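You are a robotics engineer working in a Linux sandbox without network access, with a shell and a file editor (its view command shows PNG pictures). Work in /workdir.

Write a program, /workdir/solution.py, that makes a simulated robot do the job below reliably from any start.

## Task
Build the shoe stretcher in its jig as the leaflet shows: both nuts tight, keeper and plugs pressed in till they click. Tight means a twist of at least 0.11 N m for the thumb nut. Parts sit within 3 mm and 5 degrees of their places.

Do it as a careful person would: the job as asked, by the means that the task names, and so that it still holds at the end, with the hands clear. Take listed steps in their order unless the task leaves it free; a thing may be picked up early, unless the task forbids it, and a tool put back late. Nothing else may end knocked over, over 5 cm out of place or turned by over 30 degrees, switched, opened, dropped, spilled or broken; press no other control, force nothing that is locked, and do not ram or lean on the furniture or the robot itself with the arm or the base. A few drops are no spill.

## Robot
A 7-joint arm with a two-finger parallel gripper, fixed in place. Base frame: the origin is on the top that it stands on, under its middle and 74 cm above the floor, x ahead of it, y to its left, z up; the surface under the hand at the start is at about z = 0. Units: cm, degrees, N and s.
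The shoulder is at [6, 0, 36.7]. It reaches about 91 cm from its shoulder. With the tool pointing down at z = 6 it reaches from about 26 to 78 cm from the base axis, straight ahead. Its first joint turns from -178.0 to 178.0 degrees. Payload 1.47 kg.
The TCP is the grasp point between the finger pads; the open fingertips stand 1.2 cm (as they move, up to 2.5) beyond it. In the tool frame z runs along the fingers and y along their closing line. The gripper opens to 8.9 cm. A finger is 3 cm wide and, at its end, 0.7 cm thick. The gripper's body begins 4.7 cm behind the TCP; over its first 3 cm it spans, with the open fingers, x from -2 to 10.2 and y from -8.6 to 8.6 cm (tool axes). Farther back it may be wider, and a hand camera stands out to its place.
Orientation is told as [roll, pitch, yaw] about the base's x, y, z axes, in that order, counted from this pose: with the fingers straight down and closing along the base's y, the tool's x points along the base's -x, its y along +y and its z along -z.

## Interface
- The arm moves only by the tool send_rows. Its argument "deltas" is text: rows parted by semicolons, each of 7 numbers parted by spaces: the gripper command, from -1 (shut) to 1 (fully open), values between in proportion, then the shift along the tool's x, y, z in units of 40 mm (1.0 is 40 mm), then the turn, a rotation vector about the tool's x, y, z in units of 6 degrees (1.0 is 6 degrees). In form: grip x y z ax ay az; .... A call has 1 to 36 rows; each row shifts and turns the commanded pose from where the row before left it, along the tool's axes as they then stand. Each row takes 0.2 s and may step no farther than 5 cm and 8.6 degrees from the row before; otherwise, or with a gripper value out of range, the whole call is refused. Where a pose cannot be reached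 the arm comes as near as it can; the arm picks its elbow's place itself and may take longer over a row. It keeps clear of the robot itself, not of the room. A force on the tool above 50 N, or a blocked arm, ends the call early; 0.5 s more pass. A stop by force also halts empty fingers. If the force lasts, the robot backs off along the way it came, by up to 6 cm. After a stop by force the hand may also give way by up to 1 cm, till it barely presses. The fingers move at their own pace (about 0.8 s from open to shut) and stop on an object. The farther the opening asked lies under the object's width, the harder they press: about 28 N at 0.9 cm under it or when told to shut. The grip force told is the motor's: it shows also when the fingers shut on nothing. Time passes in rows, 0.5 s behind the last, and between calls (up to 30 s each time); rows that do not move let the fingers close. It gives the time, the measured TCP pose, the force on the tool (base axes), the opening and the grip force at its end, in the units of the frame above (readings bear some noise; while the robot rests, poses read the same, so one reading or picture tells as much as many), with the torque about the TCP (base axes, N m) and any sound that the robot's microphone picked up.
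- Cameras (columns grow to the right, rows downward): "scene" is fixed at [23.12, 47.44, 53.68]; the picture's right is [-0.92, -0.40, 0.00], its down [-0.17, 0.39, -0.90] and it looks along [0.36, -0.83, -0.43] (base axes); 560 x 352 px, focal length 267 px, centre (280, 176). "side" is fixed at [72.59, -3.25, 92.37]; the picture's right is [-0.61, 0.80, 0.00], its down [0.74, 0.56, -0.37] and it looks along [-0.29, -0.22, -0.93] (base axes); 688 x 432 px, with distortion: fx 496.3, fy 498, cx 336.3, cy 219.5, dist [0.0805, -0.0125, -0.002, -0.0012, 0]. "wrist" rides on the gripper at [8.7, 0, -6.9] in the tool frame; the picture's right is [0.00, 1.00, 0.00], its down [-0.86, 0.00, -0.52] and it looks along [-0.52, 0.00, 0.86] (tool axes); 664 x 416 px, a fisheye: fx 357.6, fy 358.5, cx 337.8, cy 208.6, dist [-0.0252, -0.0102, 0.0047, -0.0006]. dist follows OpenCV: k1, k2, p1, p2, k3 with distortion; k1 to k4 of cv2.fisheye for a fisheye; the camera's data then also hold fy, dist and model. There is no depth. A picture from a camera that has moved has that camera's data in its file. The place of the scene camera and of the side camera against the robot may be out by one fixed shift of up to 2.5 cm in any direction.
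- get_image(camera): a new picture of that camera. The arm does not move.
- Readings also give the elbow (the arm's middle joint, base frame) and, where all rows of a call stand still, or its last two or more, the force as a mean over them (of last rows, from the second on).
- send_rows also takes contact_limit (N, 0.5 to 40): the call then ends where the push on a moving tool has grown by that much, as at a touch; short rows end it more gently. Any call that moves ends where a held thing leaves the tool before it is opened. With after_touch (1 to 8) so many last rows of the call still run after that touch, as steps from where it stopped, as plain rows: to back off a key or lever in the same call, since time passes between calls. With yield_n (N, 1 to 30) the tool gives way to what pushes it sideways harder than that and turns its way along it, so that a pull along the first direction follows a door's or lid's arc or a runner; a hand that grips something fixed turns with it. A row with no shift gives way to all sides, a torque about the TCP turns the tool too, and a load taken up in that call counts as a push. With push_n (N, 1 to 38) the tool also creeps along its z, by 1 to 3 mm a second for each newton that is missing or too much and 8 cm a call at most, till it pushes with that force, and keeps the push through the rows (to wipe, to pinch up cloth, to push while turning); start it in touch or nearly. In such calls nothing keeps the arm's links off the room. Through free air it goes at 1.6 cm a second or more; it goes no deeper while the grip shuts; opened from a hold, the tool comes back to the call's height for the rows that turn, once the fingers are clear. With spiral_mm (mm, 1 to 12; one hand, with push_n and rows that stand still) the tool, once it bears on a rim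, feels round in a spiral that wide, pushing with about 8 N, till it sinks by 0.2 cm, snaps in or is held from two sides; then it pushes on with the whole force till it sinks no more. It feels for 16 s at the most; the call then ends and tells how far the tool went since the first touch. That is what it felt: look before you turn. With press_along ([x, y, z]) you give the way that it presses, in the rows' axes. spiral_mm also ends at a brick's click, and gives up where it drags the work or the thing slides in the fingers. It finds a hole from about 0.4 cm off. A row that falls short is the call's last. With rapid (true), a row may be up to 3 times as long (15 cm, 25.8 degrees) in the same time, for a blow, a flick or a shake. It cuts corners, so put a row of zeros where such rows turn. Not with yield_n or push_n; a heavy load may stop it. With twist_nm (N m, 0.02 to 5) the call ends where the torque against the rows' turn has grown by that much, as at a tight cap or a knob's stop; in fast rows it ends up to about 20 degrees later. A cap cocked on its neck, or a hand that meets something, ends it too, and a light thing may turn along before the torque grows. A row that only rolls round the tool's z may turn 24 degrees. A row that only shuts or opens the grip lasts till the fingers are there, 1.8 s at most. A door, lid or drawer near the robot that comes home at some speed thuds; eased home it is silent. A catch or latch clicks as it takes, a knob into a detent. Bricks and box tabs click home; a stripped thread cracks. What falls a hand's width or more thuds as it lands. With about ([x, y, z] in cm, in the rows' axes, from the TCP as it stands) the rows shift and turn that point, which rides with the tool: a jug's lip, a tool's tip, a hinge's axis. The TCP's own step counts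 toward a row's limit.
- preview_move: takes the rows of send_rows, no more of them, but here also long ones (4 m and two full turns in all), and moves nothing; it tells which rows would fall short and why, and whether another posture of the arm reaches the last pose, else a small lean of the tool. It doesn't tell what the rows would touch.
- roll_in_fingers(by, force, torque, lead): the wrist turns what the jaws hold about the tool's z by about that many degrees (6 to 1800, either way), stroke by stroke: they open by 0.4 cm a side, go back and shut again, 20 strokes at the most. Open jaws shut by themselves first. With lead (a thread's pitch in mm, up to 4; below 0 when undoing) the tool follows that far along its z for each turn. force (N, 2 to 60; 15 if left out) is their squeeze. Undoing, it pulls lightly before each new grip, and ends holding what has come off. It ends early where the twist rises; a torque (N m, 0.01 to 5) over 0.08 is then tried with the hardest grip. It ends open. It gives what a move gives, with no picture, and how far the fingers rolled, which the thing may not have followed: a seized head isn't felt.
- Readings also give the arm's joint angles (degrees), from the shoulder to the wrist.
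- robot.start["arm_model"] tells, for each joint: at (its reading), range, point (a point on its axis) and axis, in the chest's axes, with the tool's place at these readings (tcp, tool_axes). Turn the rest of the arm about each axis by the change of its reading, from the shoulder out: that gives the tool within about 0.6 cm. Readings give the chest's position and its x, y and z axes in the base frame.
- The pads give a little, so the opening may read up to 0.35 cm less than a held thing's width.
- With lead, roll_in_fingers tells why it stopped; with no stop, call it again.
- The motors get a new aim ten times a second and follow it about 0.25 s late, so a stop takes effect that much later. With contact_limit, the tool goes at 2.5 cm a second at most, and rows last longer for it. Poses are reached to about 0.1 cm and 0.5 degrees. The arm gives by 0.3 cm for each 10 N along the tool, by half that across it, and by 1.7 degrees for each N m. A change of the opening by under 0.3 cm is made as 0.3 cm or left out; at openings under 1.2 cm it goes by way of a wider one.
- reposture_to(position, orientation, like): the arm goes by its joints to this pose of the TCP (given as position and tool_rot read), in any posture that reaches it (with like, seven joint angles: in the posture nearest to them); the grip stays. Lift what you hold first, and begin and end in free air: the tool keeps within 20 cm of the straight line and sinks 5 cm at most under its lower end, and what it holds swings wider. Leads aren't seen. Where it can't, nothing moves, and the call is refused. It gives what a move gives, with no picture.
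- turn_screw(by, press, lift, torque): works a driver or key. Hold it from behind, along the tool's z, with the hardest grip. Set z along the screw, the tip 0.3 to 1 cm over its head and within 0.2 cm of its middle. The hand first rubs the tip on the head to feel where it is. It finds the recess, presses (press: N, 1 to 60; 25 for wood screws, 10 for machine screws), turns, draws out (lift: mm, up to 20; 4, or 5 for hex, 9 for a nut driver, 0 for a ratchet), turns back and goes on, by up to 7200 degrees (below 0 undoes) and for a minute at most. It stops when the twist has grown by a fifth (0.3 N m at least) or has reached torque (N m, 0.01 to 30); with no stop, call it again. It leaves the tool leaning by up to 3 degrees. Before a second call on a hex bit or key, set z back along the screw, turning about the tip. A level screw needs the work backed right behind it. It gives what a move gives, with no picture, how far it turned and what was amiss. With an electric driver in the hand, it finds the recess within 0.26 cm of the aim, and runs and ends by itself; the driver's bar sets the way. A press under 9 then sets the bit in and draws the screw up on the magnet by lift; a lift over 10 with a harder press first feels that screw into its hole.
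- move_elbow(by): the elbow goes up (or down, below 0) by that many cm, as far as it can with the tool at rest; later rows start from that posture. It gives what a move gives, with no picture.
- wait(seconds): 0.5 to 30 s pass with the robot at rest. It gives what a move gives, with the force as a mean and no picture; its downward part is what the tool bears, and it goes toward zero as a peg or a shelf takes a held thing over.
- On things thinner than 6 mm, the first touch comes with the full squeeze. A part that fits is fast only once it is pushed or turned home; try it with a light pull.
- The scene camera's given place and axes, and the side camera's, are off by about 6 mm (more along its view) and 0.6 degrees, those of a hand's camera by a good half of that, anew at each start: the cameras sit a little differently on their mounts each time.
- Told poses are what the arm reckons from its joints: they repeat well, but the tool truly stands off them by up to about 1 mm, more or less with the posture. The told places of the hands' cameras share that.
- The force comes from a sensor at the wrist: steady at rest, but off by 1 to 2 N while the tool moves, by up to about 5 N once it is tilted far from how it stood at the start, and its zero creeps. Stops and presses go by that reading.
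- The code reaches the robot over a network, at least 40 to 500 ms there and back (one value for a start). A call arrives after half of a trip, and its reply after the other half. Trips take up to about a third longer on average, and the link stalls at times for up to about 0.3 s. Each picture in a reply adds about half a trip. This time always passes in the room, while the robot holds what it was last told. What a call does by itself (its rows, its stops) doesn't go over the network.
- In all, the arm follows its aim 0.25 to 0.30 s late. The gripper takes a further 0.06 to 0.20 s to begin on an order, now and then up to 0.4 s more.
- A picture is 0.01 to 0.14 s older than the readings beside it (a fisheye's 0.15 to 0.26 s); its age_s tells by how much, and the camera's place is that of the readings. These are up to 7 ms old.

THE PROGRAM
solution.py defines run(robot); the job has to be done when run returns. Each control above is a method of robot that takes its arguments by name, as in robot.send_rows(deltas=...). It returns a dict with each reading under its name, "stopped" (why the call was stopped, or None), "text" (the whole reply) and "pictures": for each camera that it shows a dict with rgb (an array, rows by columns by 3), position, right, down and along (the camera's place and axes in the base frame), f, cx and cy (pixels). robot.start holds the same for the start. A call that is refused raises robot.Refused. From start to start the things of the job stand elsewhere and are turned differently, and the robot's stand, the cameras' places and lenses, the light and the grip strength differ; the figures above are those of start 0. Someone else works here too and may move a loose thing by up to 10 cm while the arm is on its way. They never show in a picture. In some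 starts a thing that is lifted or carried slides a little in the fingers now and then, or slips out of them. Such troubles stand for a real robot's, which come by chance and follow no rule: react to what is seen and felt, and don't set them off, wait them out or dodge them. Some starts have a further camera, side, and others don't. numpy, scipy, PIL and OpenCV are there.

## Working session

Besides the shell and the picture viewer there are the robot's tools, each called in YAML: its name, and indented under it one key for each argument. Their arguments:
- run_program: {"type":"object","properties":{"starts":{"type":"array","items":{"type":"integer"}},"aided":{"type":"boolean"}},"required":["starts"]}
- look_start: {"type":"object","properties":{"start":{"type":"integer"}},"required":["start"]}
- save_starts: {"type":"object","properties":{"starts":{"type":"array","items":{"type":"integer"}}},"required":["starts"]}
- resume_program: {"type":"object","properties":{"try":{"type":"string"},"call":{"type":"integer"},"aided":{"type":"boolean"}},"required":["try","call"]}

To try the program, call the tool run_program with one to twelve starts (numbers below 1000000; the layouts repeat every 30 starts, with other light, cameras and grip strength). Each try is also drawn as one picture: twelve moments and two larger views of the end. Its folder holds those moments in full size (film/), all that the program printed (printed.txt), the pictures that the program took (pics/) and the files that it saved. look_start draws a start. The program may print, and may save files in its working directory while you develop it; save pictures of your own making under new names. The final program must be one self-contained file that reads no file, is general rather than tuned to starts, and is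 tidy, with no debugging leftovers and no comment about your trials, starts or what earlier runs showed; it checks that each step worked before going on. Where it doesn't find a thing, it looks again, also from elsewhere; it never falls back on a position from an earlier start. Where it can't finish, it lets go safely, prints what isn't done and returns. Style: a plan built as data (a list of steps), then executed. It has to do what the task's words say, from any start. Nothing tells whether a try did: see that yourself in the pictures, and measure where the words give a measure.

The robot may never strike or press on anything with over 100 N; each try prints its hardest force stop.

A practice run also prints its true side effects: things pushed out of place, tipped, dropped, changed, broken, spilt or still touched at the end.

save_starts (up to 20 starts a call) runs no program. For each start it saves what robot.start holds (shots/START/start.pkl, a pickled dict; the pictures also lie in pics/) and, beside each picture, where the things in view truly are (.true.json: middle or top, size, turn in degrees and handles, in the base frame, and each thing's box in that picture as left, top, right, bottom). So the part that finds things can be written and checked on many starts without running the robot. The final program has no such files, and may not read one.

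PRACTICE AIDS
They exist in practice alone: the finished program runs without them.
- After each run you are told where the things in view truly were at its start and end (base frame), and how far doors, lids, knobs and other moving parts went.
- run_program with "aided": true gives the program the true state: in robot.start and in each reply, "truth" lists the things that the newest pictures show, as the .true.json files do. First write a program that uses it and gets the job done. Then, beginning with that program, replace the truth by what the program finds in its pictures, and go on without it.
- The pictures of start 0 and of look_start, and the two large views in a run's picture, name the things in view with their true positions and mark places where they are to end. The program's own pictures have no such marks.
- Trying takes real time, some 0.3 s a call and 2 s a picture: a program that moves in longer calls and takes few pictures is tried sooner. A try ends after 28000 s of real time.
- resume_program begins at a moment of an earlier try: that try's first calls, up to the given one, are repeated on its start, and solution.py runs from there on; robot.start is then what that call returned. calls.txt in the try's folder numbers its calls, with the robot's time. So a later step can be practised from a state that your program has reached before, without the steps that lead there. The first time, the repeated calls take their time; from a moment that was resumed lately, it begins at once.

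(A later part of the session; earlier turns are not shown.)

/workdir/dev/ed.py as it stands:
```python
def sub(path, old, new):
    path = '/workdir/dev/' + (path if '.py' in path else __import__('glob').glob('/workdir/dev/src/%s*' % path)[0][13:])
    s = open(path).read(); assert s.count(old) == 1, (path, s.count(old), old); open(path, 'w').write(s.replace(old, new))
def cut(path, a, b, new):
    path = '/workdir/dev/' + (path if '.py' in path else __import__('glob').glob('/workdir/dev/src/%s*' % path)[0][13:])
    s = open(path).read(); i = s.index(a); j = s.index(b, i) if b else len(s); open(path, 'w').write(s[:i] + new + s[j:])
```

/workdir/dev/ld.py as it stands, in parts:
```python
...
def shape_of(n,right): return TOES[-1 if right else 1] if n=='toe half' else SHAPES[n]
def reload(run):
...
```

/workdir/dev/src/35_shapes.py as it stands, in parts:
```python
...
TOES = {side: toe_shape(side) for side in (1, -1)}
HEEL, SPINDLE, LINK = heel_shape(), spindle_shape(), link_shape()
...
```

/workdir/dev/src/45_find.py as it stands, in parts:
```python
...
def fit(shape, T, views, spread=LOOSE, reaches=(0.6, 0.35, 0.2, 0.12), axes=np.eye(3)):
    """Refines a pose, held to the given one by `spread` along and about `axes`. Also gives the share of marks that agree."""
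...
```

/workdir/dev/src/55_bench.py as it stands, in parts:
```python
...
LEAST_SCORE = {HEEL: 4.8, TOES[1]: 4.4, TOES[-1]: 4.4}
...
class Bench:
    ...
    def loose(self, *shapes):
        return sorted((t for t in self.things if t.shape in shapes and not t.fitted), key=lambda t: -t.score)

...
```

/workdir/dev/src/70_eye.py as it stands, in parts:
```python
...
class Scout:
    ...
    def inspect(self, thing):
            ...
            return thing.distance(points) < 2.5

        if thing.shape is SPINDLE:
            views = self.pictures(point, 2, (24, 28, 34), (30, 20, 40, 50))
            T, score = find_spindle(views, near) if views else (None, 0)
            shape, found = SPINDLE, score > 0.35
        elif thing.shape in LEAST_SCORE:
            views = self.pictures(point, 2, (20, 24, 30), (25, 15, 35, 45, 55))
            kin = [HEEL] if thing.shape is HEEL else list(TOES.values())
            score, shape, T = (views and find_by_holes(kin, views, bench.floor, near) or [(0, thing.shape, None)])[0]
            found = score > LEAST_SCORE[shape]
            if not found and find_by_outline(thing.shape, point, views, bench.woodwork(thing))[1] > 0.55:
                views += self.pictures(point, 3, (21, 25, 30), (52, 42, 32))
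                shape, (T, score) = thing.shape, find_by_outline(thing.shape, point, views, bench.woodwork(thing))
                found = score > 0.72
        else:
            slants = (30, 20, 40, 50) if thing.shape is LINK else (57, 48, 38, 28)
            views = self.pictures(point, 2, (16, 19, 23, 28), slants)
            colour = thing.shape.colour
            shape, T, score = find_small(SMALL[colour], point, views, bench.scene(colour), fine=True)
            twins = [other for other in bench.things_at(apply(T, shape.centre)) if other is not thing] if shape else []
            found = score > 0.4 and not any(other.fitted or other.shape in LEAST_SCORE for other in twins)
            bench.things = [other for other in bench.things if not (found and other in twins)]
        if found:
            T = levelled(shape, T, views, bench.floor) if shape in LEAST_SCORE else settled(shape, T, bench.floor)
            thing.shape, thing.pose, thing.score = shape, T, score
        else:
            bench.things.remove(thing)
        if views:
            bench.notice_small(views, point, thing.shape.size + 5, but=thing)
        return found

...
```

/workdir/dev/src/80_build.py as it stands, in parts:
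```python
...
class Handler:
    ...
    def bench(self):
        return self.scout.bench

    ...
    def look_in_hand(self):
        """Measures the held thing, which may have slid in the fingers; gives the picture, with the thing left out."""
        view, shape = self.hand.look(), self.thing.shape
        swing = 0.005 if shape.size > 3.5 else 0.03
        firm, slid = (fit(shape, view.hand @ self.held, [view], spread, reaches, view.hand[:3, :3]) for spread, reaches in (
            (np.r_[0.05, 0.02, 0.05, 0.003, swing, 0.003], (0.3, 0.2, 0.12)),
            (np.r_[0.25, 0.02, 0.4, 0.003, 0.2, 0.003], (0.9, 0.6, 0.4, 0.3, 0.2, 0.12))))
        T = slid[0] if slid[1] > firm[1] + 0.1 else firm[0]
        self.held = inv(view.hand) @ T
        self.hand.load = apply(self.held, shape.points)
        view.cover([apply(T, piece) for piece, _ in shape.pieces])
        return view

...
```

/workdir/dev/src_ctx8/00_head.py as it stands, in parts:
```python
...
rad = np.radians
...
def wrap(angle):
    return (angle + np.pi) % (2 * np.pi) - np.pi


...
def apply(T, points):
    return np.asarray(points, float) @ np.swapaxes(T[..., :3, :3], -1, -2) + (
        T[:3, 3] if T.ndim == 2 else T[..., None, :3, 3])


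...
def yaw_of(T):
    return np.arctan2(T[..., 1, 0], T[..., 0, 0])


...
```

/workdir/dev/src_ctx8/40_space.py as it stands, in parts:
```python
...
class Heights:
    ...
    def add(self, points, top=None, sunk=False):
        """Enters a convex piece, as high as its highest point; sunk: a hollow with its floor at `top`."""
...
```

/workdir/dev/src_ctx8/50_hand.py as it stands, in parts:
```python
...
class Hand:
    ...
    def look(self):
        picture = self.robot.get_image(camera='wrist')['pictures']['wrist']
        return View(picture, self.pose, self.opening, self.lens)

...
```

```bash
cd /workdir/dev; export OMP_NUM_THREADS=1; python - <<'EOF'
from ed import *
sub('70', """            kin = [HEEL] if thing.shape is HEEL else list(TOES.values())
""", """            kin = [HEEL] if thing.shape is HEEL else [toe for toe in TOES.values() if all(t.shape is not toe for t in bench.things if t.fitted)]
""")
sub('70', """        if found:
            T = levelled""", """        if found:
            for other in bench.loose(shape) if shape in LEAST_SCORE else ():  # there is one toe half of each hand
                other.shape = thing.shape
            T = levelled""")
EOF
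cat > t_hand.py <<'EOF'
from ld import *
R=[]
for f in sorted(glob.glob('/workdir/runs/02[234568]_*')):
    try: vs,d=reload(f.split('/')[-1])
    except Exception: continue
    seen=set()
    for e in d['events']:
        if e['name']=='fit' and e['by']=='<genexpr>' and e['shape'] in('toe half','heel block') and e['views'][0] not in seen:
            k=e['views'][0]; seen.add(k); v=vs[k]; sh=shape_of(e['shape'],not e['right']) if e['shape']=='toe half' else HEEL
            if e['shape']=='toe half': sh=TOES[-1] if e['right'] else TOES[1]
            c=(sh.points.min(0)+sh.points.max(0))/2
            tr=[t for t in v.raw['truth'] or [] if t['name']==e['shape']]
            if not tr: continue
            t=min(tr,key=lambda t:np.linalg.norm(apply(e['before'],c)-t['centre']))
            if np.linalg.norm(apply(e['before'],c)-t['centre'])>3: continue
            row=[]
            def er(T): return np.r_[apply(T,c)-t['centre'],np.degrees(wrap(yaw_of(T)-rad(t['yaw'])))]
            row.append(np.r_[er(e['before']),0,0])
            for s in (sh,sh.outlined):
                swing=0.005 if sh.size>3.5 else .03
                firm,slid=(fit(s,e['before'],[v],sp,re,v.hand[:3,:3]) for sp,re in ((np.r_[0.05,0.02,0.05,0.003,swing,0.003],(0.3,0.2,0.12)),(np.r_[0.25,0.02,0.4,0.003,0.2,0.003],(0.9,0.6,0.4,0.3,0.2,0.12))))
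                T=slid[0] if slid[1]>firm[1]+.1 else firm[0]; row.append(np.r_[er(T),firm[1],slid[1]])
            R.append((f.split('/')[-1],k,e['shape'],np.array(row)))
pickle.dump(R,open('hand.pkl','wb'))
for n in ('toe half','heel block'):
    A=np.array([r[3] for r in R if r[2]==n]); print(n,len(A))
    for j,lab in enumerate(('prior','now','outlined')):
        xy=np.linalg.norm(A[:,j,:2],axis=1); print(' ',lab,'xy',np.percentile(xy,(50,80,95,100)).round(2),'z',np.percentile(abs(A[:,j,2]-np.median(A[:,j,2])),(50,80,95,100)).round(2),'yaw',np.percentile(abs(A[:,j,3]),(50,80,95,100)).round(1),'agree',np.percentile(A[:,j,4],(5,50)).round(2),'slid',(A[:,j,5]>A[:,j,4]+.1).sum())
for r in R:
    if np.linalg.norm(r[3][:,:3],axis=1).max()>.55: print(r[0],r[1],r[2][:4],' | '.join(str(x.round(2)) for x in r[3]))
EOF
timeout 560 python t_hand.py
```

```text
toe half 105
  prior xy [0.1  0.17 0.43 0.55] z [0.04 0.18 0.34 1.41] yaw [0.1 0.3 0.9 1.3] agree [0. 0.] slid 0
  now xy [0.13 0.23 0.41 0.57] z [0.04 0.09 0.22 1.36] yaw [0.2 0.4 0.8 1.1] agree [0.25 0.59] slid 33
  outlined xy [0.08 0.13 0.18 0.29] z [0.07 0.13 0.16 0.28] yaw [0.2 0.3 0.7 0.9] agree [0.34 0.78] slid 37
heel block 39
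  prior xy [0.09 0.13 0.2  0.23] z [0.04 0.18 0.35 0.56] yaw [0.2 0.4 0.8 2. ] agree [0. 0.] slid 0
  now xy [0.09 0.15 0.2  0.29] z [0.04 0.08 0.33 0.47] yaw [0.2 0.4 0.8 2. ] agree [0. 0.] slid 5
  outlined xy [0.08 0.12 0.16 0.18] z [0.04 0.07 0.11 0.15] yaw [0.2 0.4 0.8 1.8] agree [0.42 0.83] slid 9
022_start11 12 toe  [ 0.14 -0.14  0.33  0.05  0.    0.  ] | [ 0.11 -0.11  0.79  0.08  0.14  0.25] | [ 0.08 -0.05  0.17 -0.01  0.19  0.87]
022_start11 13 toe  [ 0.1  -0.1   0.67  0.73  0.    0.  ] | [ 0.33 -0.38  0.42  0.52  0.36  0.66] | [ 0.21 -0.2   0.18  0.85  0.27  0.68]
022_start5 13 toe  [ 0.01  0.5  -0.26  0.04  0.    0.  ] | [0.   0.27 0.04 0.02 0.08 0.67] | [0.03 0.02 0.17 0.2  0.34 0.86]
022_start5 30 toe  [-0.09  0.44 -0.32 -0.88  0.    0.  ] | [-0.1   0.21 -0.06 -0.84  0.07  0.6 ] | [-0.06 -0.04  0.08 -0.53  0.44  0.83]
022_start5 46 toe  [-0.01  0.47 -0.33 -0.41  0.    0.  ] | [-0.02  0.32 -0.08 -0.4   0.28  0.63] | [ 0.02  0.03  0.09 -0.12  0.58  0.83]
022_start5 62 toe  [-0.07  0.54 -0.36 -0.99  0.    0.  ] | [-0.06  0.41 -0.07 -1.08  0.28  0.67] | [-0.04  0.02  0.16 -0.83  0.3   0.88]
026_start16 28 toe  [ 0.07  0.1   0.11 -0.1   0.    0.  ] | [ 0.04  0.56 -0.1  -0.07  0.57  0.77] | [ 0.01 -0.16  0.3  -0.23  0.6   0.73]
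028_start35 81 toe  [0.03 0.26 1.42 0.08 0.   0.  ] | [0.03 0.24 1.39 0.09 0.03 0.04] | [ 0.03 -0.12  0.06  0.16  0.12  0.79]
028_start35 82 toe  [0.05 0.12 0.79 0.94 0.   0.  ] | [0.05 0.02 0.11 0.91 0.16 0.47] | [ 0.04 -0.09  0.11  0.56  0.14  0.8 ]
```

```bash
cd /workdir/dev; python - <<'EOF'
from ed import *
sub('80', "view, shape = self.hand.look(), self.thing.shape\n", "view, shape = self.hand.look(), self.thing.shape.outlined\n")
EOF
./mk
```

```text
(no output)
```

run_program:
  starts: [21,26,44,45,46,47,48,49,50,52]
  aided: true

```text
start 21: the program ran to its end; ended at 1583 s after 541 calls; force stops 0; side effects: none; picture: runs/029_start21/film.png
truly, at the start (base frame, cm): toe half middle [14.8, 27.5, 2.2], turned 53.0 degrees; toe half middle [8.7, 31.1, 2.2], turned 42.0 degrees; heel block middle [42.8, -6.1, 2.3], turned 125.0 degrees; spreader spindle middle [33.8, 18.5, 3.0], turned -48.0 degrees; toe link middle [47.7, 8.5, 1.9], turned -48.0 degrees; brass keeper middle [36.2, -12.6, 0.9], turned 130.0 degrees; thumb nut middle [43.7, 3.9, 1.3], turned -4.0 degrees; bunion plug middle [31.2, 8.3, 2.2], turned 175.0 degrees; bunion plug middle [29.9, 32.3, 1.8], turned 114.0 degrees; thumb nut middle [30.0, -9.1, 0.5], turned 124.0 degrees; bunion plug middle [9.8, 39.6, 1.0], turned 14.0 degrees; bunion plug middle [29.9, 1.6, 2.2], turned 142.0 degrees; sanding sleeve middle [56.8, -17.9, 2.5], turned -45.0 degrees; brass spacer middle [61.9, -10.3, 0.7], turned -45.0 degrees; rubber drum middle [61.5, -25.5, 2.5], turned -45.0 degrees; knurled nut middle [66.1, -15.9, 0.7], turned -45.0 degrees
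truly, at the end (base frame, cm): toe half middle [30.0, 0.8, 3.4], turned -45.0 degrees; toe half middle [33.8, 4.5, 3.4], turned -45.0 degrees; heel block middle [18.2, 16.5, 3.5], turned -45.0 degrees; spreader spindle middle [20.3, 14.4, 4.6], turned -45.0 degrees; toe link middle [35.9, -1.2, 4.2], turned -44.0 degrees; brass keeper middle [18.8, 15.9, 5.8], turned 137.0 degrees; thumb nut middle [34.3, -2.8, 4.9], turned -28.0 degrees; bunion plug middle [28.2, 3.3, 5.5], turned 157.0 degrees; bunion plug middle [31.6, -0.7, 4.2], turned -57.0 degrees; thumb nut middle [37.4, 0.3, 4.9], turned -158.0 degrees; bunion plug middle [31.3, 6.3, 5.6], turned -56.0 degrees; bunion plug middle [35.3, 3.0, 4.2], turned 156.0 degrees; parts board middle [41.6, 14.8, 1.3], turned -48.0 degrees; sanding sleeve middle [56.8, -17.9, 2.5], turned -45.0 degrees; brass spacer middle [61.9, -10.3, 0.7], turned -45.0 degrees; leaflet middle [53.5, 31.5, 13.3], turned -45.0 degrees
The shoe stretcher is built.

start 26: the program ran to its end; ended at 1613 s after 606 calls; force stops 0; side effects: none; picture: runs/029_start26/film.png
truly, at the start (base frame, cm): toe half middle [66.6, 14.9, 2.2], turned -53.0 degrees; toe half middle [61.5, 31.7, 2.2], turned -37.0 degrees; heel block middle [22.0, -11.2, 2.3], turned 109.0 degrees; spreader spindle middle [33.4, 9.7, 2.1], turned -56.0 degrees; toe link middle [43.1, -13.4, 1.9], turned -135.0 degrees; brass keeper middle [35.7, -27.2, 0.9], turned -66.0 degrees; thumb nut middle [29.0, -24.5, 0.5], turned 169.0 degrees; bunion plug middle [76.6, 14.2, 1.0], turned 106.0 degrees; bunion plug middle [61.3, -8.0, 1.0], turned 106.0 degrees; thumb nut middle [48.2, 3.7, 0.5], turned 103.0 degrees; bunion plug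 middle [38.5, -9.2, 1.8], turned -115.0 degrees; bunion plug middle [30.1, -5.2, 1.0], turned 23.0 degrees; parts board middle [49.1, -7.1, 1.3], turned -135.0 degrees; leaflet middle [68.4, -16.2, 13.3], turned -134.0 degrees; brass spacer middle [25.1, -26.5, 0.7], turned -135.0 degrees; sanding sleeve middle [17.5, -21.4, 2.5], turned -135.0 degrees
truly, at the end (base frame, cm): toe half middle [36.1, 5.2, 3.4], turned -135.0 degrees; toe half middle [39.9, 1.4, 3.4], turned -135.0 degrees; heel block middle [51.9, 17.2, 3.5], turned -135.0 degrees; spreader spindle middle [49.6, 15.0, 4.6], turned -135.0 degrees; toe link middle [34.0, -0.7, 4.2], turned -135.0 degrees; brass keeper middle [51.2, 16.6, 5.8], turned 46.0 degrees; thumb nut middle [35.6, -2.2, 4.9], turned -162.0 degrees; bunion plug middle [41.7, 3.9, 5.6], turned 114.0 degrees; bunion plug middle [34.6, 3.6, 4.1], turned -165.0 degrees; thumb nut middle [32.5, 0.9, 4.9], turned 95.0 degrees; bunion plug middle [38.6, 7.0, 5.5], turned -87.0 degrees; bunion plug middle [38.2, -0.1, 4.2], turned 23.0 degrees; parts board middle [49.1, -7.1, 1.3], turned -135.0 degrees; sanding sleeve middle [17.5, -21.4, 2.5], turned -135.0 degrees; brass spacer middle [25.1, -26.5, 0.7], turned -135.0 degrees; leaflet middle [68.4, -16.3, 13.3], turned -134.0 degrees
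The shoe stretcher is built.

start 44: the program ran to its end; ended at 2065 s after 740 calls; force stops 0; side effects: none; picture: runs/029_start44/film.png
truly, at the start (base frame, cm): toe half middle [22.4, 65.2, 2.2], turned 0.0 degrees; toe half middle [23.2, 71.3, 2.2], turned 5.0 degrees; heel block middle [16.8, 18.2, 2.3], turned 20.0 degrees; spreader spindle middle [26.2, 46.0, 2.7], turned -10.0 degrees; toe link middle [40.0, 31.0, 1.9], turned -90.0 degrees; brass keeper middle [27.0, 21.2, 0.9], turned -73.0 degrees; thumb nut middle [23.4, 25.8, 0.5], turned 120.0 degrees; bunion plug middle [45.1, 69.3, 1.0], turned -47.0 degrees; bunion plug middle [44.5, 53.1, 2.1], turned -90.0 degrees; thumb nut middle [42.3, 38.9, 1.3], turned 176.0 degrees; bunion plug middle [46.0, 16.8, 1.0], turned -3.0 degrees; bunion plug middle [38.0, 59.4, 1.8], turned -47.0 degrees
truly, at the end (base frame, cm): toe half middle [21.8, 39.2, 3.4], turned -89.0 degrees; toe half middle [27.1, 39.2, 3.4], turned -90.0 degrees; heel block middle [24.4, 58.8, 3.5], turned -89.0 degrees; spreader spindle middle [24.4, 55.7, 4.6], turned -90.0 degrees; toe link middle [24.5, 33.6, 4.2], turned -89.0 degrees; brass keeper middle [24.4, 57.9, 5.8], turned -89.0 degrees; thumb nut middle [26.6, 33.6, 4.9], turned 134.0 degrees; bunion plug middle [52.1, 73.9, 1.0], turned -72.0 degrees; bunion plug middle [27.0, 37.0, 4.2], turned -83.0 degrees; thumb nut middle [22.3, 33.6, 4.9], turned 179.0 degrees; bunion plug middle [26.6, 42.2, 5.5], turned -80.0 degrees; bunion plug middle [22.2, 42.2, 5.6], turned -44.0 degrees; leaflet middle [58.4, 45.4, 13.3], turned -92.0 degrees; parts board middle [39.7, 39.8, 1.3], turned -90.0 degrees
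Stopped: no way to take the plug. Not done: right front plug.

start 45: the program ran to its end; ended at 3690 s after 1334 calls; force stops 1, the hardest at 50 N; side effects: none; picture: runs/029_start45/film.png
truly, at the start (base frame, cm): toe half middle [6.3, 27.4, 2.2], turned 88.0 degrees; toe half middle [-1.4, 37.1, 2.2], turned 96.0 degrees; heel block middle [53.0, 17.4, 2.3], turned -95.0 degrees; spreader spindle middle [27.3, 36.5, 3.0], turned 0.0 degrees; toe link middle [44.0, 40.0, 1.9], turned 0.0 degrees; brass keeper middle [50.9, 42.3, 1.7], turned -49.0 degrees; thumb nut middle [45.6, 33.7, 1.3], turned 155.0 degrees; bunion plug middle [22.3, 31.9, 1.1], turned 167.0 degrees; bunion plug middle [36.1, 25.7, 2.2], turned 8.0 degrees; thumb nut middle [61.4, 42.6, 0.5], turned -93.0 degrees; bunion plug middle [13.7, 38.4, 1.8], turned 33.0 degrees; bunion plug middle [60.5, 30.7, 1.0], turned -167.0 degrees; parts board middle [35.3, 39.7, 1.3], turned 0.0 degrees; sanding sleeve middle [67.8, 27.5, 2.5], turned 0.0 degrees; brass spacer middle [66.0, 36.5, 0.7], turned 0.0 degrees
truly, at the end (base frame, cm): toe half middle [35.8, 21.8, 3.4], turned 0.0 degrees; toe half middle [35.7, 27.2, 3.4], turned 0.0 degrees; heel block middle [16.2, 24.4, 3.5], turned 1.0 degrees; spreader spindle middle [19.3, 24.4, 4.6], turned 0.0 degrees; toe link middle [41.4, 24.6, 4.2], turned 1.0 degrees; brass keeper middle [17.1, 24.5, 5.8], turned 1.0 degrees; thumb nut middle [41.3, 22.3, 4.9], turned 131.0 degrees; bunion plug middle [37.5, 21.3, 4.9], turned -84.0 degrees; bunion plug middle [37.9, 27.1, 4.1], turned 10.0 degrees; thumb nut middle [41.3, 26.7, 4.9], turned -93.0 degrees; bunion plug middle [32.7, 22.3, 5.5], turned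 -14.0 degrees; bunion plug middle [32.7, 26.7, 5.6], turned -151.0 degrees; parts board middle [35.3, 39.8, 1.3], turned 0.0 degrees; sanding sleeve middle [67.8, 27.5, 2.5], turned 0.0 degrees; brass spacer middle [66.0, 36.5, 0.7], turned 0.0 degrees
Stopped: no plug to be found. Not done: right front plug.

start 46: the program ran to its end; ended at 1385 s after 472 calls; force stops 0; side effects: none; picture: runs/029_start46/film.png
truly, at the start (base frame, cm): toe half middle [29.3, 68.5, 2.2], turned -5.0 degrees; toe half middle [35.9, 77.9, 2.2], turned 16.0 degrees; heel block middle [5.9, 23.4, 2.3], turned -90.0 degrees; spreader spindle middle [36.3, 48.5, 3.0], turned -91.0 degrees; toe link middle [39.4, 31.7, 1.9], turned -91.0 degrees; brass keeper middle [38.0, 13.4, 0.9], turned -158.0 degrees; thumb nut middle [44.1, 14.3, 0.5], turned -148.0 degrees; bunion plug middle [42.9, 60.5, 1.8], turned 114.0 degrees; bunion plug middle [47.1, 72.2, 1.0], turned -13.0 degrees; thumb nut middle [44.2, 40.4, 1.3], turned 129.0 degrees; bunion plug middle [28.3, 34.3, 2.2], turned 178.0 degrees; bunion plug middle [43.5, 69.4, 1.0], turned -114.0 degrees
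truly, at the end (base frame, cm): toe half middle [21.8, 39.2, 3.4], turned -89.0 degrees; toe half middle [27.1, 39.2, 3.4], turned -90.0 degrees; heel block middle [24.5, 58.8, 3.5], turned -90.0 degrees; spreader spindle middle [24.5, 55.7, 4.6], turned -90.0 degrees; toe link middle [24.5, 33.6, 4.2], turned -90.0 degrees; brass keeper middle [24.5, 57.9, 5.8], turned -90.0 degrees; thumb nut middle [26.6, 33.7, 4.9], turned -125.0 degrees; bunion plug middle [21.9, 37.0, 4.1], turned -116.0 degrees; bunion plug middle [26.6, 42.3, 5.6], turned -13.0 degrees; thumb nut middle [22.4, 33.6, 4.9], turned 134.0 degrees; bunion plug middle [27.0, 37.1, 4.2], turned -176.0 degrees; bunion plug middle [22.3, 42.2, 5.5], turned -14.0 degrees; parts board middle [39.4, 40.5, 1.3], turned -91.0 degrees; sanding sleeve middle [27.5, 7.2, 2.5], turned -90.0 degrees; brass spacer middle [36.4, 11.1, 0.7], turned -106.0 degrees; leaflet middle [58.8, 46.6, 13.3], turned -93.0 degrees
The shoe stretcher is built.

start 47: the program ran to its end; ended at 1383 s after 541 calls; force stops 0; side effects: none; picture: runs/029_start47/film.png
truly, at the start (base frame, cm): toe half middle [31.0, 1.6, 2.2], turned 4.0 degrees; toe half middle [26.3, 10.2, 2.2], turned 15.0 degrees; heel block middle [6.7, -52.3, 2.3], turned -173.0 degrees; spreader spindle middle [20.9, -22.1, 2.7], turned 4.0 degrees; toe link middle [35.0, -34.0, 1.9], turned -90.0 degrees; brass keeper middle [36.6, -51.1, 0.9], turned -42.0 degrees; thumb nut middle [41.3, -32.6, 1.3], turned 57.0 degrees; bunion plug middle [27.2, 19.7, 1.0], turned 122.0 degrees; bunion plug middle [38.9, 12.1, 1.0], turned 168.0 degrees; thumb nut middle [10.0, -39.0, 0.5], turned -21.0 degrees; bunion plug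 middle [34.7, -28.9, 1.8], turned -19.0 degrees; bunion plug middle [11.9, -31.4, 1.0], turned -101.0 degrees; leaflet middle [54.4, -18.0, 13.3], turned -90.0 degrees; parts board middle [34.8, -25.2, 1.3], turned -90.0 degrees
truly, at the end (base frame, cm): toe half middle [16.9, -25.7, 3.4], turned -90.0 degrees; toe half middle [22.2, -25.8, 3.4], turned -90.0 degrees; heel block middle [19.5, -6.1, 3.5], turned -89.0 degrees; spreader spindle middle [19.6, -9.3, 4.6], turned -90.0 degrees; toe link middle [19.5, -31.3, 4.2], turned -90.0 degrees; brass keeper middle [19.5, -7.0, 5.8], turned -89.0 degrees; thumb nut middle [21.8, -31.3, 4.9], turned 28.0 degrees; bunion plug middle [21.7, -22.7, 5.5], turned 21.0 degrees; bunion plug middle [22.1, -27.9, 4.1], turned 84.0 degrees; thumb nut middle [17.4, -31.3, 4.9], turned -18.0 degrees; bunion plug middle [17.0, -27.9, 4.1], turned -43.0 degrees; bunion plug middle [17.4, -22.7, 5.6], turned 4.0 degrees; parts board middle [34.8, -25.2, 1.3], turned -90.0 degrees; sanding sleeve middle [22.5, -57.8, 2.5], turned -90.0 degrees; brass spacer middle [31.5, -56.0, 0.7], turned -90.0 degrees; leaflet middle [54.4, -18.0, 13.3], turned -90.0 degrees
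The shoe stretcher is built.

start 48: the program ran to its end; ended at 1377 s after 502 calls; force stops 0; side effects: none; picture: runs/029_start48/film.png
truly, at the start (base frame, cm): toe half middle [67.9, -27.1, 2.2], turned -80.0 degrees; toe half middle [79.5, -22.9, 2.2], turned -61.0 degrees; heel block middle [19.0, -25.6, 2.3], turned -130.0 degrees; spreader spindle middle [48.5, -37.0, 3.0], turned -179.0 degrees; toe link middle [31.8, -40.7, 1.9], turned -179.0 degrees; brass keeper middle [27.6, -18.3, 0.9], turned -41.0 degrees; thumb nut middle [39.3, -42.9, 1.3], turned 45.0 degrees; bunion plug middle [35.3, -43.3, 1.8], turned 81.0 degrees; bunion plug middle [68.8, -45.8, 1.0], turned 7.0 degrees; thumb nut middle [23.8, -40.3, 1.3], turned -151.0 degrees; bunion plug middle [45.3, -23.0, 2.2], turned -69.0 degrees; bunion plug middle [18.3, -40.8, 1.0], turned 31.0 degrees; brass spacer middle [9.0, -36.5, 0.7], turned -180.0 degrees; knurled nut middle [3.5, -43.0, 0.7], turned -180.0 degrees; sanding sleeve middle [7.2, -27.5, 2.5], turned -180.0 degrees; knurled nut middle [2.0, -35.5, 0.7], turned -180.0 degrees
truly, at the end (base frame, cm): toe half middle [39.2, -21.8, 3.4], turned -180.0 degrees; toe half middle [39.2, -27.1, 3.4], turned -180.0 degrees; heel block middle [58.8, -24.4, 3.5], turned -179.0 degrees; spreader spindle middle [55.7, -24.4, 4.6], turned -180.0 degrees; toe link middle [33.6, -24.4, 4.2], turned -180.0 degrees; brass keeper middle [57.9, -24.4, 5.8], turned 1.0 degrees; thumb nut middle [33.6, -22.3, 4.9], turned 51.0 degrees; bunion plug middle [37.0, -21.9, 4.2], turned 109.0 degrees; bunion plug middle [42.3, -26.6, 5.6], turned 13.0 degrees; thumb nut middle [33.7, -26.6, 4.9], turned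 -91.0 degrees; bunion plug middle [37.1, -27.0, 4.2], turned -83.0 degrees; bunion plug middle [42.2, -22.3, 5.5], turned 77.0 degrees; parts board middle [40.6, -40.3, 1.3], turned -179.0 degrees; sanding sleeve middle [7.2, -27.5, 2.5], turned -180.0 degrees; brass spacer middle [9.0, -36.5, 0.7], turned -180.0 degrees; leaflet middle [47.0, -59.4, 13.3], turned -180.0 degrees
The shoe stretcher is built.

start 49: the program ran to its end; ended at 1423 s after 482 calls; force stops 0; side effects: none; picture: runs/029_start49/film.png
truly, at the start (base frame, cm): toe half middle [14.3, 29.6, 2.2], turned 96.0 degrees; toe half middle [5.6, 34.8, 2.2], turned 98.0 degrees; heel block middle [69.4, 48.1, 2.3], turned -137.0 degrees; spreader spindle middle [32.3, 36.5, 3.0], turned 0.0 degrees; toe link middle [49.0, 40.0, 1.9], turned 0.0 degrees; brass keeper middle [65.5, 32.8, 0.9], turned -129.0 degrees; thumb nut middle [47.9, 32.3, 0.9], turned 153.0 degrees; bunion plug middle [44.9, 43.6, 1.8], turned 110.0 degrees; bunion plug middle [53.2, 42.6, 1.8], turned 19.0 degrees; thumb nut middle [48.8, 10.9, 0.5], turned 151.0 degrees; bunion plug middle [57.1, 31.2, 1.0], turned -33.0 degrees; bunion plug middle [16.3, 44.1, 1.0], turned -162.0 degrees; parts board middle [40.3, 39.7, 1.3], turned 0.0 degrees; leaflet middle [31.7, 57.9, 13.3], turned 0.0 degrees; brass spacer middle [71.0, 36.5, 0.7], turned 0.0 degrees; sanding sleeve middle [72.8, 27.5, 2.5], turned 0.0 degrees
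truly, at the end (base frame, cm): toe half middle [40.7, 21.7, 3.4], turned 0.0 degrees; toe half middle [40.8, 27.1, 3.4], turned 0.0 degrees; heel block middle [21.1, 24.5, 3.5], turned 1.0 degrees; spreader spindle middle [24.2, 24.5, 4.6], turned 0.0 degrees; toe link middle [46.3, 24.4, 4.2], turned 1.0 degrees; brass keeper middle [22.0, 24.5, 5.8], turned -179.0 degrees; thumb nut middle [46.3, 26.6, 4.9], turned 178.0 degrees; bunion plug middle [37.7, 26.6, 5.6], turned 95.0 degrees; bunion plug middle [42.9, 27.0, 4.1], turned 8.0 degrees; thumb nut middle [46.2, 22.2, 4.9], turned 160.0 degrees; bunion plug middle [42.8, 21.8, 4.2], turned -35.0 degrees; bunion plug middle [37.6, 22.2, 5.5], turned 106.0 degrees; parts board middle [40.3, 39.7, 1.3], turned 0.0 degrees; sanding sleeve middle [72.8, 27.5, 2.5], turned 0.0 degrees; leaflet middle [31.7, 57.9, 13.3], turned 0.0 degrees; brass spacer middle [71.0, 36.5, 0.7], turned 0.0 degrees
The shoe stretcher is built.

start 50: the program ran to its end; ended at 4215 s after 1474 calls; force stops 0; side effects: stretcher plug2 on the floor; picture: runs/029_start50/film.png
truly, at the start (base frame, cm): toe half middle [28.6, 56.8, 2.2], turned 18.0 degrees; toe half middle [31.3, 65.6, 2.2], turned -4.0 degrees; heel block middle [6.4, 26.4, 2.3], turned -178.0 degrees; spreader spindle middle [29.1, 17.3, 2.5], turned 109.0 degrees; toe link middle [39.5, 19.5, 1.9], turned -90.0 degrees; brass keeper middle [46.2, 12.5, 1.1], turned -128.0 degrees; thumb nut middle [42.4, 25.6, 1.3], turned -156.0 degrees; bunion plug middle [44.5, 64.9, 1.0], turned 80.0 degrees; bunion plug middle [37.7, 71.0, 1.0], turned 32.0 degrees; thumb nut middle [41.6, 42.1, 1.3], turned -38.0 degrees; bunion plug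 middle [21.2, 32.8, 2.3], turned 30.0 degrees; bunion plug middle [44.1, 57.8, 1.0], turned -82.0 degrees; brass spacer middle [36.5, -1.0, 0.7], turned -90.0 degrees; knurled nut middle [43.0, -6.5, 0.7], turned -90.0 degrees; parts board middle [39.2, 28.2, 1.3], turned -90.0 degrees; sanding sleeve middle [27.5, -2.8, 2.5], turned -90.0 degrees
truly, at the end (base frame, cm): toe half middle [21.8, 29.3, 3.4], turned -90.0 degrees; toe half middle [27.1, 29.2, 3.4], turned -90.0 degrees; heel block middle [24.4, 48.8, 3.5], turned -89.0 degrees; spreader spindle middle [24.5, 45.7, 4.6], turned -90.0 degrees; toe link middle [24.5, 23.7, 4.2], turned -90.0 degrees; brass keeper middle [24.4, 47.9, 5.8], turned -89.0 degrees; thumb nut middle [22.3, 23.7, 4.9], turned -156.0 degrees; bunion plug middle [27.0, 27.0, 4.1], turned 11.0 degrees; bunion plug middle [26.6, 32.2, 5.5], turned -25.0 degrees; thumb nut middle [26.6, 23.6, 4.9], turned -148.0 degrees; bunion plug middle [-17.8, 88.9, -73.0], turned 106.0 degrees; bunion plug middle [22.3, 32.3, 5.5], turned -79.0 degrees; parts board middle [39.2, 28.2, 1.3], turned -90.0 degrees; sanding sleeve middle [27.5, -2.8, 2.5], turned -90.0 degrees; brass spacer middle [36.5, -1.0, 0.7], turned -90.0 degrees; leaflet middle [59.2, 41.9, 13.3], turned -91.0 degrees
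Stopped: no plug to be found. Not done: right front plug.

start 52: the program ran to its end; ended at 1416 s after 537 calls; force stops 0; side effects: none; picture: runs/029_start52/film.png
truly, at the start (base frame, cm): toe half middle [71.2, 23.2, 2.2], turned -38.0 degrees; toe half middle [75.2, 39.9, 2.2], turned 17.0 degrees; heel block middle [26.8, -3.5, 2.3], turned -70.0 degrees; spreader spindle middle [39.7, 15.3, 2.8], turned 26.0 degrees; toe link middle [49.8, -6.4, 1.9], turned -134.0 degrees; brass keeper middle [38.6, -11.3, 1.7], turned -150.0 degrees; thumb nut middle [36.4, -17.4, 0.5], turned -12.0 degrees; bunion plug middle [63.2, 11.0, 1.8], turned -21.0 degrees; bunion plug middle [54.1, 3.4, 1.8], turned 82.0 degrees; thumb nut middle [42.1, -4.4, 1.3], turned 18.0 degrees; bunion plug middle [51.6, -19.4, 1.0], turned 125.0 degrees; bunion plug middle [69.8, 16.6, 1.8], turned -73.0 degrees; brass spacer middle [32.2, -19.5, 0.7], turned -135.0 degrees; knurled nut middle [32.9, -27.9, 0.7], turned -135.0 degrees; sanding sleeve middle [24.5, -14.4, 2.5], turned -135.0 degrees; knurled nut middle [26.5, -23.7, 0.7], turned -135.0 degrees
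truly, at the end (base frame, cm): toe half middle [43.1, 12.3, 3.4], turned -135.0 degrees; toe half middle [46.9, 8.5, 3.4], turned -135.0 degrees; heel block middle [58.9, 24.3, 3.5], turned -134.0 degrees; spreader spindle middle [56.7, 22.1, 4.6], turned -135.0 degrees; toe link middle [41.1, 6.5, 4.2], turned -135.0 degrees; brass keeper middle [58.2, 23.6, 5.8], turned 46.0 degrees; thumb nut middle [39.5, 8.0, 4.9], turned 24.0 degrees; bunion plug middle [45.3, 7.0, 4.1], turned 148.0 degrees; bunion plug middle [45.6, 14.1, 5.6], turned 98.0 degrees; thumb nut middle [42.6, 4.9, 4.9], turned 24.0 degrees; bunion plug middle [41.6, 10.7, 4.2], turned 167.0 degrees; bunion plug middle [48.7, 11.0, 5.5], turned -75.0 degrees; parts board middle [55.7, 0.1, 1.3], turned -134.0 degrees; sanding sleeve middle [24.5, -14.4, 2.5], turned -135.0 degrees; brass spacer middle [32.2, -19.5, 0.7], turned -135.0 degrees; leaflet middle [83.1, 0.3, 13.3], turned -132.0 degrees
The shoe stretcher is built.
```

```bash
cd /workdir/dev; ./sm 029_start44 029_start45 029_start50 | grep -v '^[LR]toe.*chk\|^heel.*chk\|^spindle.*chk\|^[LR]nut.*chk' | cut -c1-300
```

```text
== 029_start44
keeper#177: ASIDE(keeper t180) T0.55 ASIDE(keeper t90) T0.74 l0/0 T0.15 29N noclick 0.01 PRESS T0.29 27N* | chk [-0.02, -0.17, -0.04] a0.94
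toe link#267: !!a part slipped out of the fingers 
toe link#285: l0/0 T0.38 | chk [0.11, 0.04, -0.01] a0.63
LinstepP#391: gone(plug) ASIDE(plug t180) NUDGE !!no way to take the plug 
LinstepP#418: l5/5 !!a part slipped out of the fingers 
LinstepP#443: ASIDE(plug t93) T- l31/20 HAND[-0.04, -0.03, -0.04] t3 T0.71>0.58 @[0.02, 0.02] 30N noclick 0.07 PRESS T0.67 14N* | chk [0.01, -0.01, -0.1] a0.96
RinstepP#517: l0/0 T0.79>0.57 @[-0.01, 0.06] 8N* | chk [0.01, -0.03, -0.07] a0.97
LfrontP#553: l0/0 T0.72>0.61 @[0.06, 0.05] 10N* | chk [-0.02, -0.05, -0.09] a0.85
RfrontP#590: ASIDE(plug t180) NUDGE !!no way to take the plug 
RfrontP#612: NUDGE ASIDE(plug t180) NUDGE !!no way to take the plug 
RfrontP#633: ASIDE(plug t180) NUDGE !!no way to take the plug 
RfrontP#654: ASIDE(plug t180) NUDGE !!no way to take the plug 
RfrontP#675: NUDGE ASIDE(plug t180) NUDGE !!no way to take the plug 
RfrontP#696: ASIDE(plug t180) NUDGE !!no way to take the plug 
RfrontP#717: ASIDE(plug t180) NUDGE !!no way to take the plug 
end calls 740 views 162 clock 2065 cpu 122
== 029_start45
keeper#137: l15/15 T0.26 1N noclick -0.12 PRESS T0.18 18N* | chk [0.0, 0.09, -0.05] a0.87
toe link#173: l0/0 T0.42 | chk [0.02, 0.1, -0.09] a0.48
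LinstepP#283: l0/0 T0.89>0.85 T0.85>0.52 @[-0.1, -0.02] 8N* | chk [0.02, -0.02, -0.06] a0.91
RinstepP#327: l0/0 T0.65>0.59 @[0.03, 0.06] 11N* | chk [0.02, 0.02, -0.08] a0.93
LfrontP#359: l0/0 T0.81>0.63 @[0.13, 0.13] 17N* | chk [0.05, 0.05, -0.1] a0.90
RfrontP#395: FORCE50#405 !!the fingers missed the plug 
RfrontP#412: l45/20 HAND[0.14, -0.06, -0.07] t94 T0.99>0.98 T0.98>0.98 T1.00>0.99 T0.99>0.98 T0.97>0.96 T0.97>0.99 T0.96>0.91 T0.91>0.88 @[-0.01, -0.23] 29N noclick 0.56 PRESS T0.86 42N noclick 1.08 !!the right front plug is not home | chk [-0.51, -0.56, 0.48] a0.54
RfrontP#526: gone(plug) gone(plug) gone(plug) gone(plug) gone(plug) gone(plug) gone(plug) gone(plug) gone(plug) gone(plug) gone(plug) gone(plug) !!no plug to be found 
RfrontP#679: gone(plug) gone(plug) gone(plug) gone(plug) gone(plug) gone(plug) gone(plug) gone(plug) gone(plug) gone(plug) gone(plug) !!no plug to be found 
RfrontP#815: gone(plug) gone(plug) gone(plug) gone(plug) gone(plug) gone(plug) gone(plug) gone(plug) gone(plug) gone(plug) gone(plug) gone(plug) gone(plug) gone(plug) gone(plug) gone(plug) gone(plug) gone(plug) !!no plug to be found 
RfrontP#1013: gone(plug) gone(plug) gone(plug) gone(plug) gone(plug) gone(plug) gone(plug) gone(plug) gone(plug) gone(plug) gone(plug) gone(plug) gone(plug) gone(plug) gone(plug) gone(plug) gone(plug) !!no plug to be found 
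RfrontP#1203: gone(plug) gone(plug) gone(plug) gone(plug) gone(plug) gone(plug) gone(plug) gone(plug) !!no plug to be found 
end calls 1334 views 418 clock 3690 cpu 233
== 029_start50
spindle#124: !!the spindle is no longer where it was 
keeper#162: l29/20 HAND[-0.08, 0.13, -0.19] t2 T0.11 1N noclick -0.27 PRESS T0.31 24N* | chk [-0.11, -0.0, -0.09] a0.89
toe link#203: l0/0 HAND[0.25, 0.11, 0.26] t0 T1.87>1.76 T1.74>1.73 T1.75>1.75 T0.26 | chk [-0.03, 0.19, 0.26] a0.45
LinstepP#320: l10/10 !!a part slipped out of the fingers 
LinstepP#344: l15/15 T0.87>0.87 T0.79>0.62 @[0.1, -0.08] 29N noclick 0.13 PRESS T0.67 11N* | chk [-0.04, -0.02, -0.11] a0.87
RinstepP#397: l0/0 T0.76>0.59 @[-0.1, 0.01] 16N* | chk [-0.02, -0.01, -0.09] a0.93
LfrontP#435: ASIDE(plug t93) !!a part slipped out of the fingers 
LfrontP#459: ASIDE(plug t180) T- ASIDE(plug t93) T0.66 l0/0 T0.83>0.61 @[0.04, 0.12] 10N* | chk [-0.08, 0.05, -0.18] a0.68
RfrontP#537: gone(plug) gone(plug) gone(plug) gone(plug) gone(plug) gone(plug) gone(plug) !!no plug to be found 
RfrontP#654: gone(plug) gone(plug) gone(plug) gone(plug) gone(plug) gone(plug) gone(plug) gone(plug) gone(plug) !!no plug to be found 
RfrontP#789: gone(plug) gone(plug) gone(plug) gone(plug) gone(plug) gone(plug) gone(plug) gone(plug) gone(plug) !!no plug to be found 
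RfrontP#928: gone(plug) gone(plug) gone(plug) gone(plug) gone(plug) gone(plug) gone(plug) gone(plug) gone(plug) gone(plug) gone(plug) gone(plug) gone(plug) !!no plug to be found 
RfrontP#1082: gone(plug) gone(plug) gone(plug) gone(plug) gone(plug) gone(plug) gone(plug) gone(plug) !!no plug to be found 
RfrontP#1209: gone(plug) gone(plug) gone(plug) gone(plug) gone(plug) gone(plug) gone(plug) !!no plug to be found 
RfrontP#1330: gone(plug) gone(plug) gone(plug) gone(plug) gone(plug) gone(plug) gone(plug) gone(plug) gone(plug) gone(plug) gone(plug) !!no plug to be found 
end calls 1474 views 477 clock 4215 cpu 273
```

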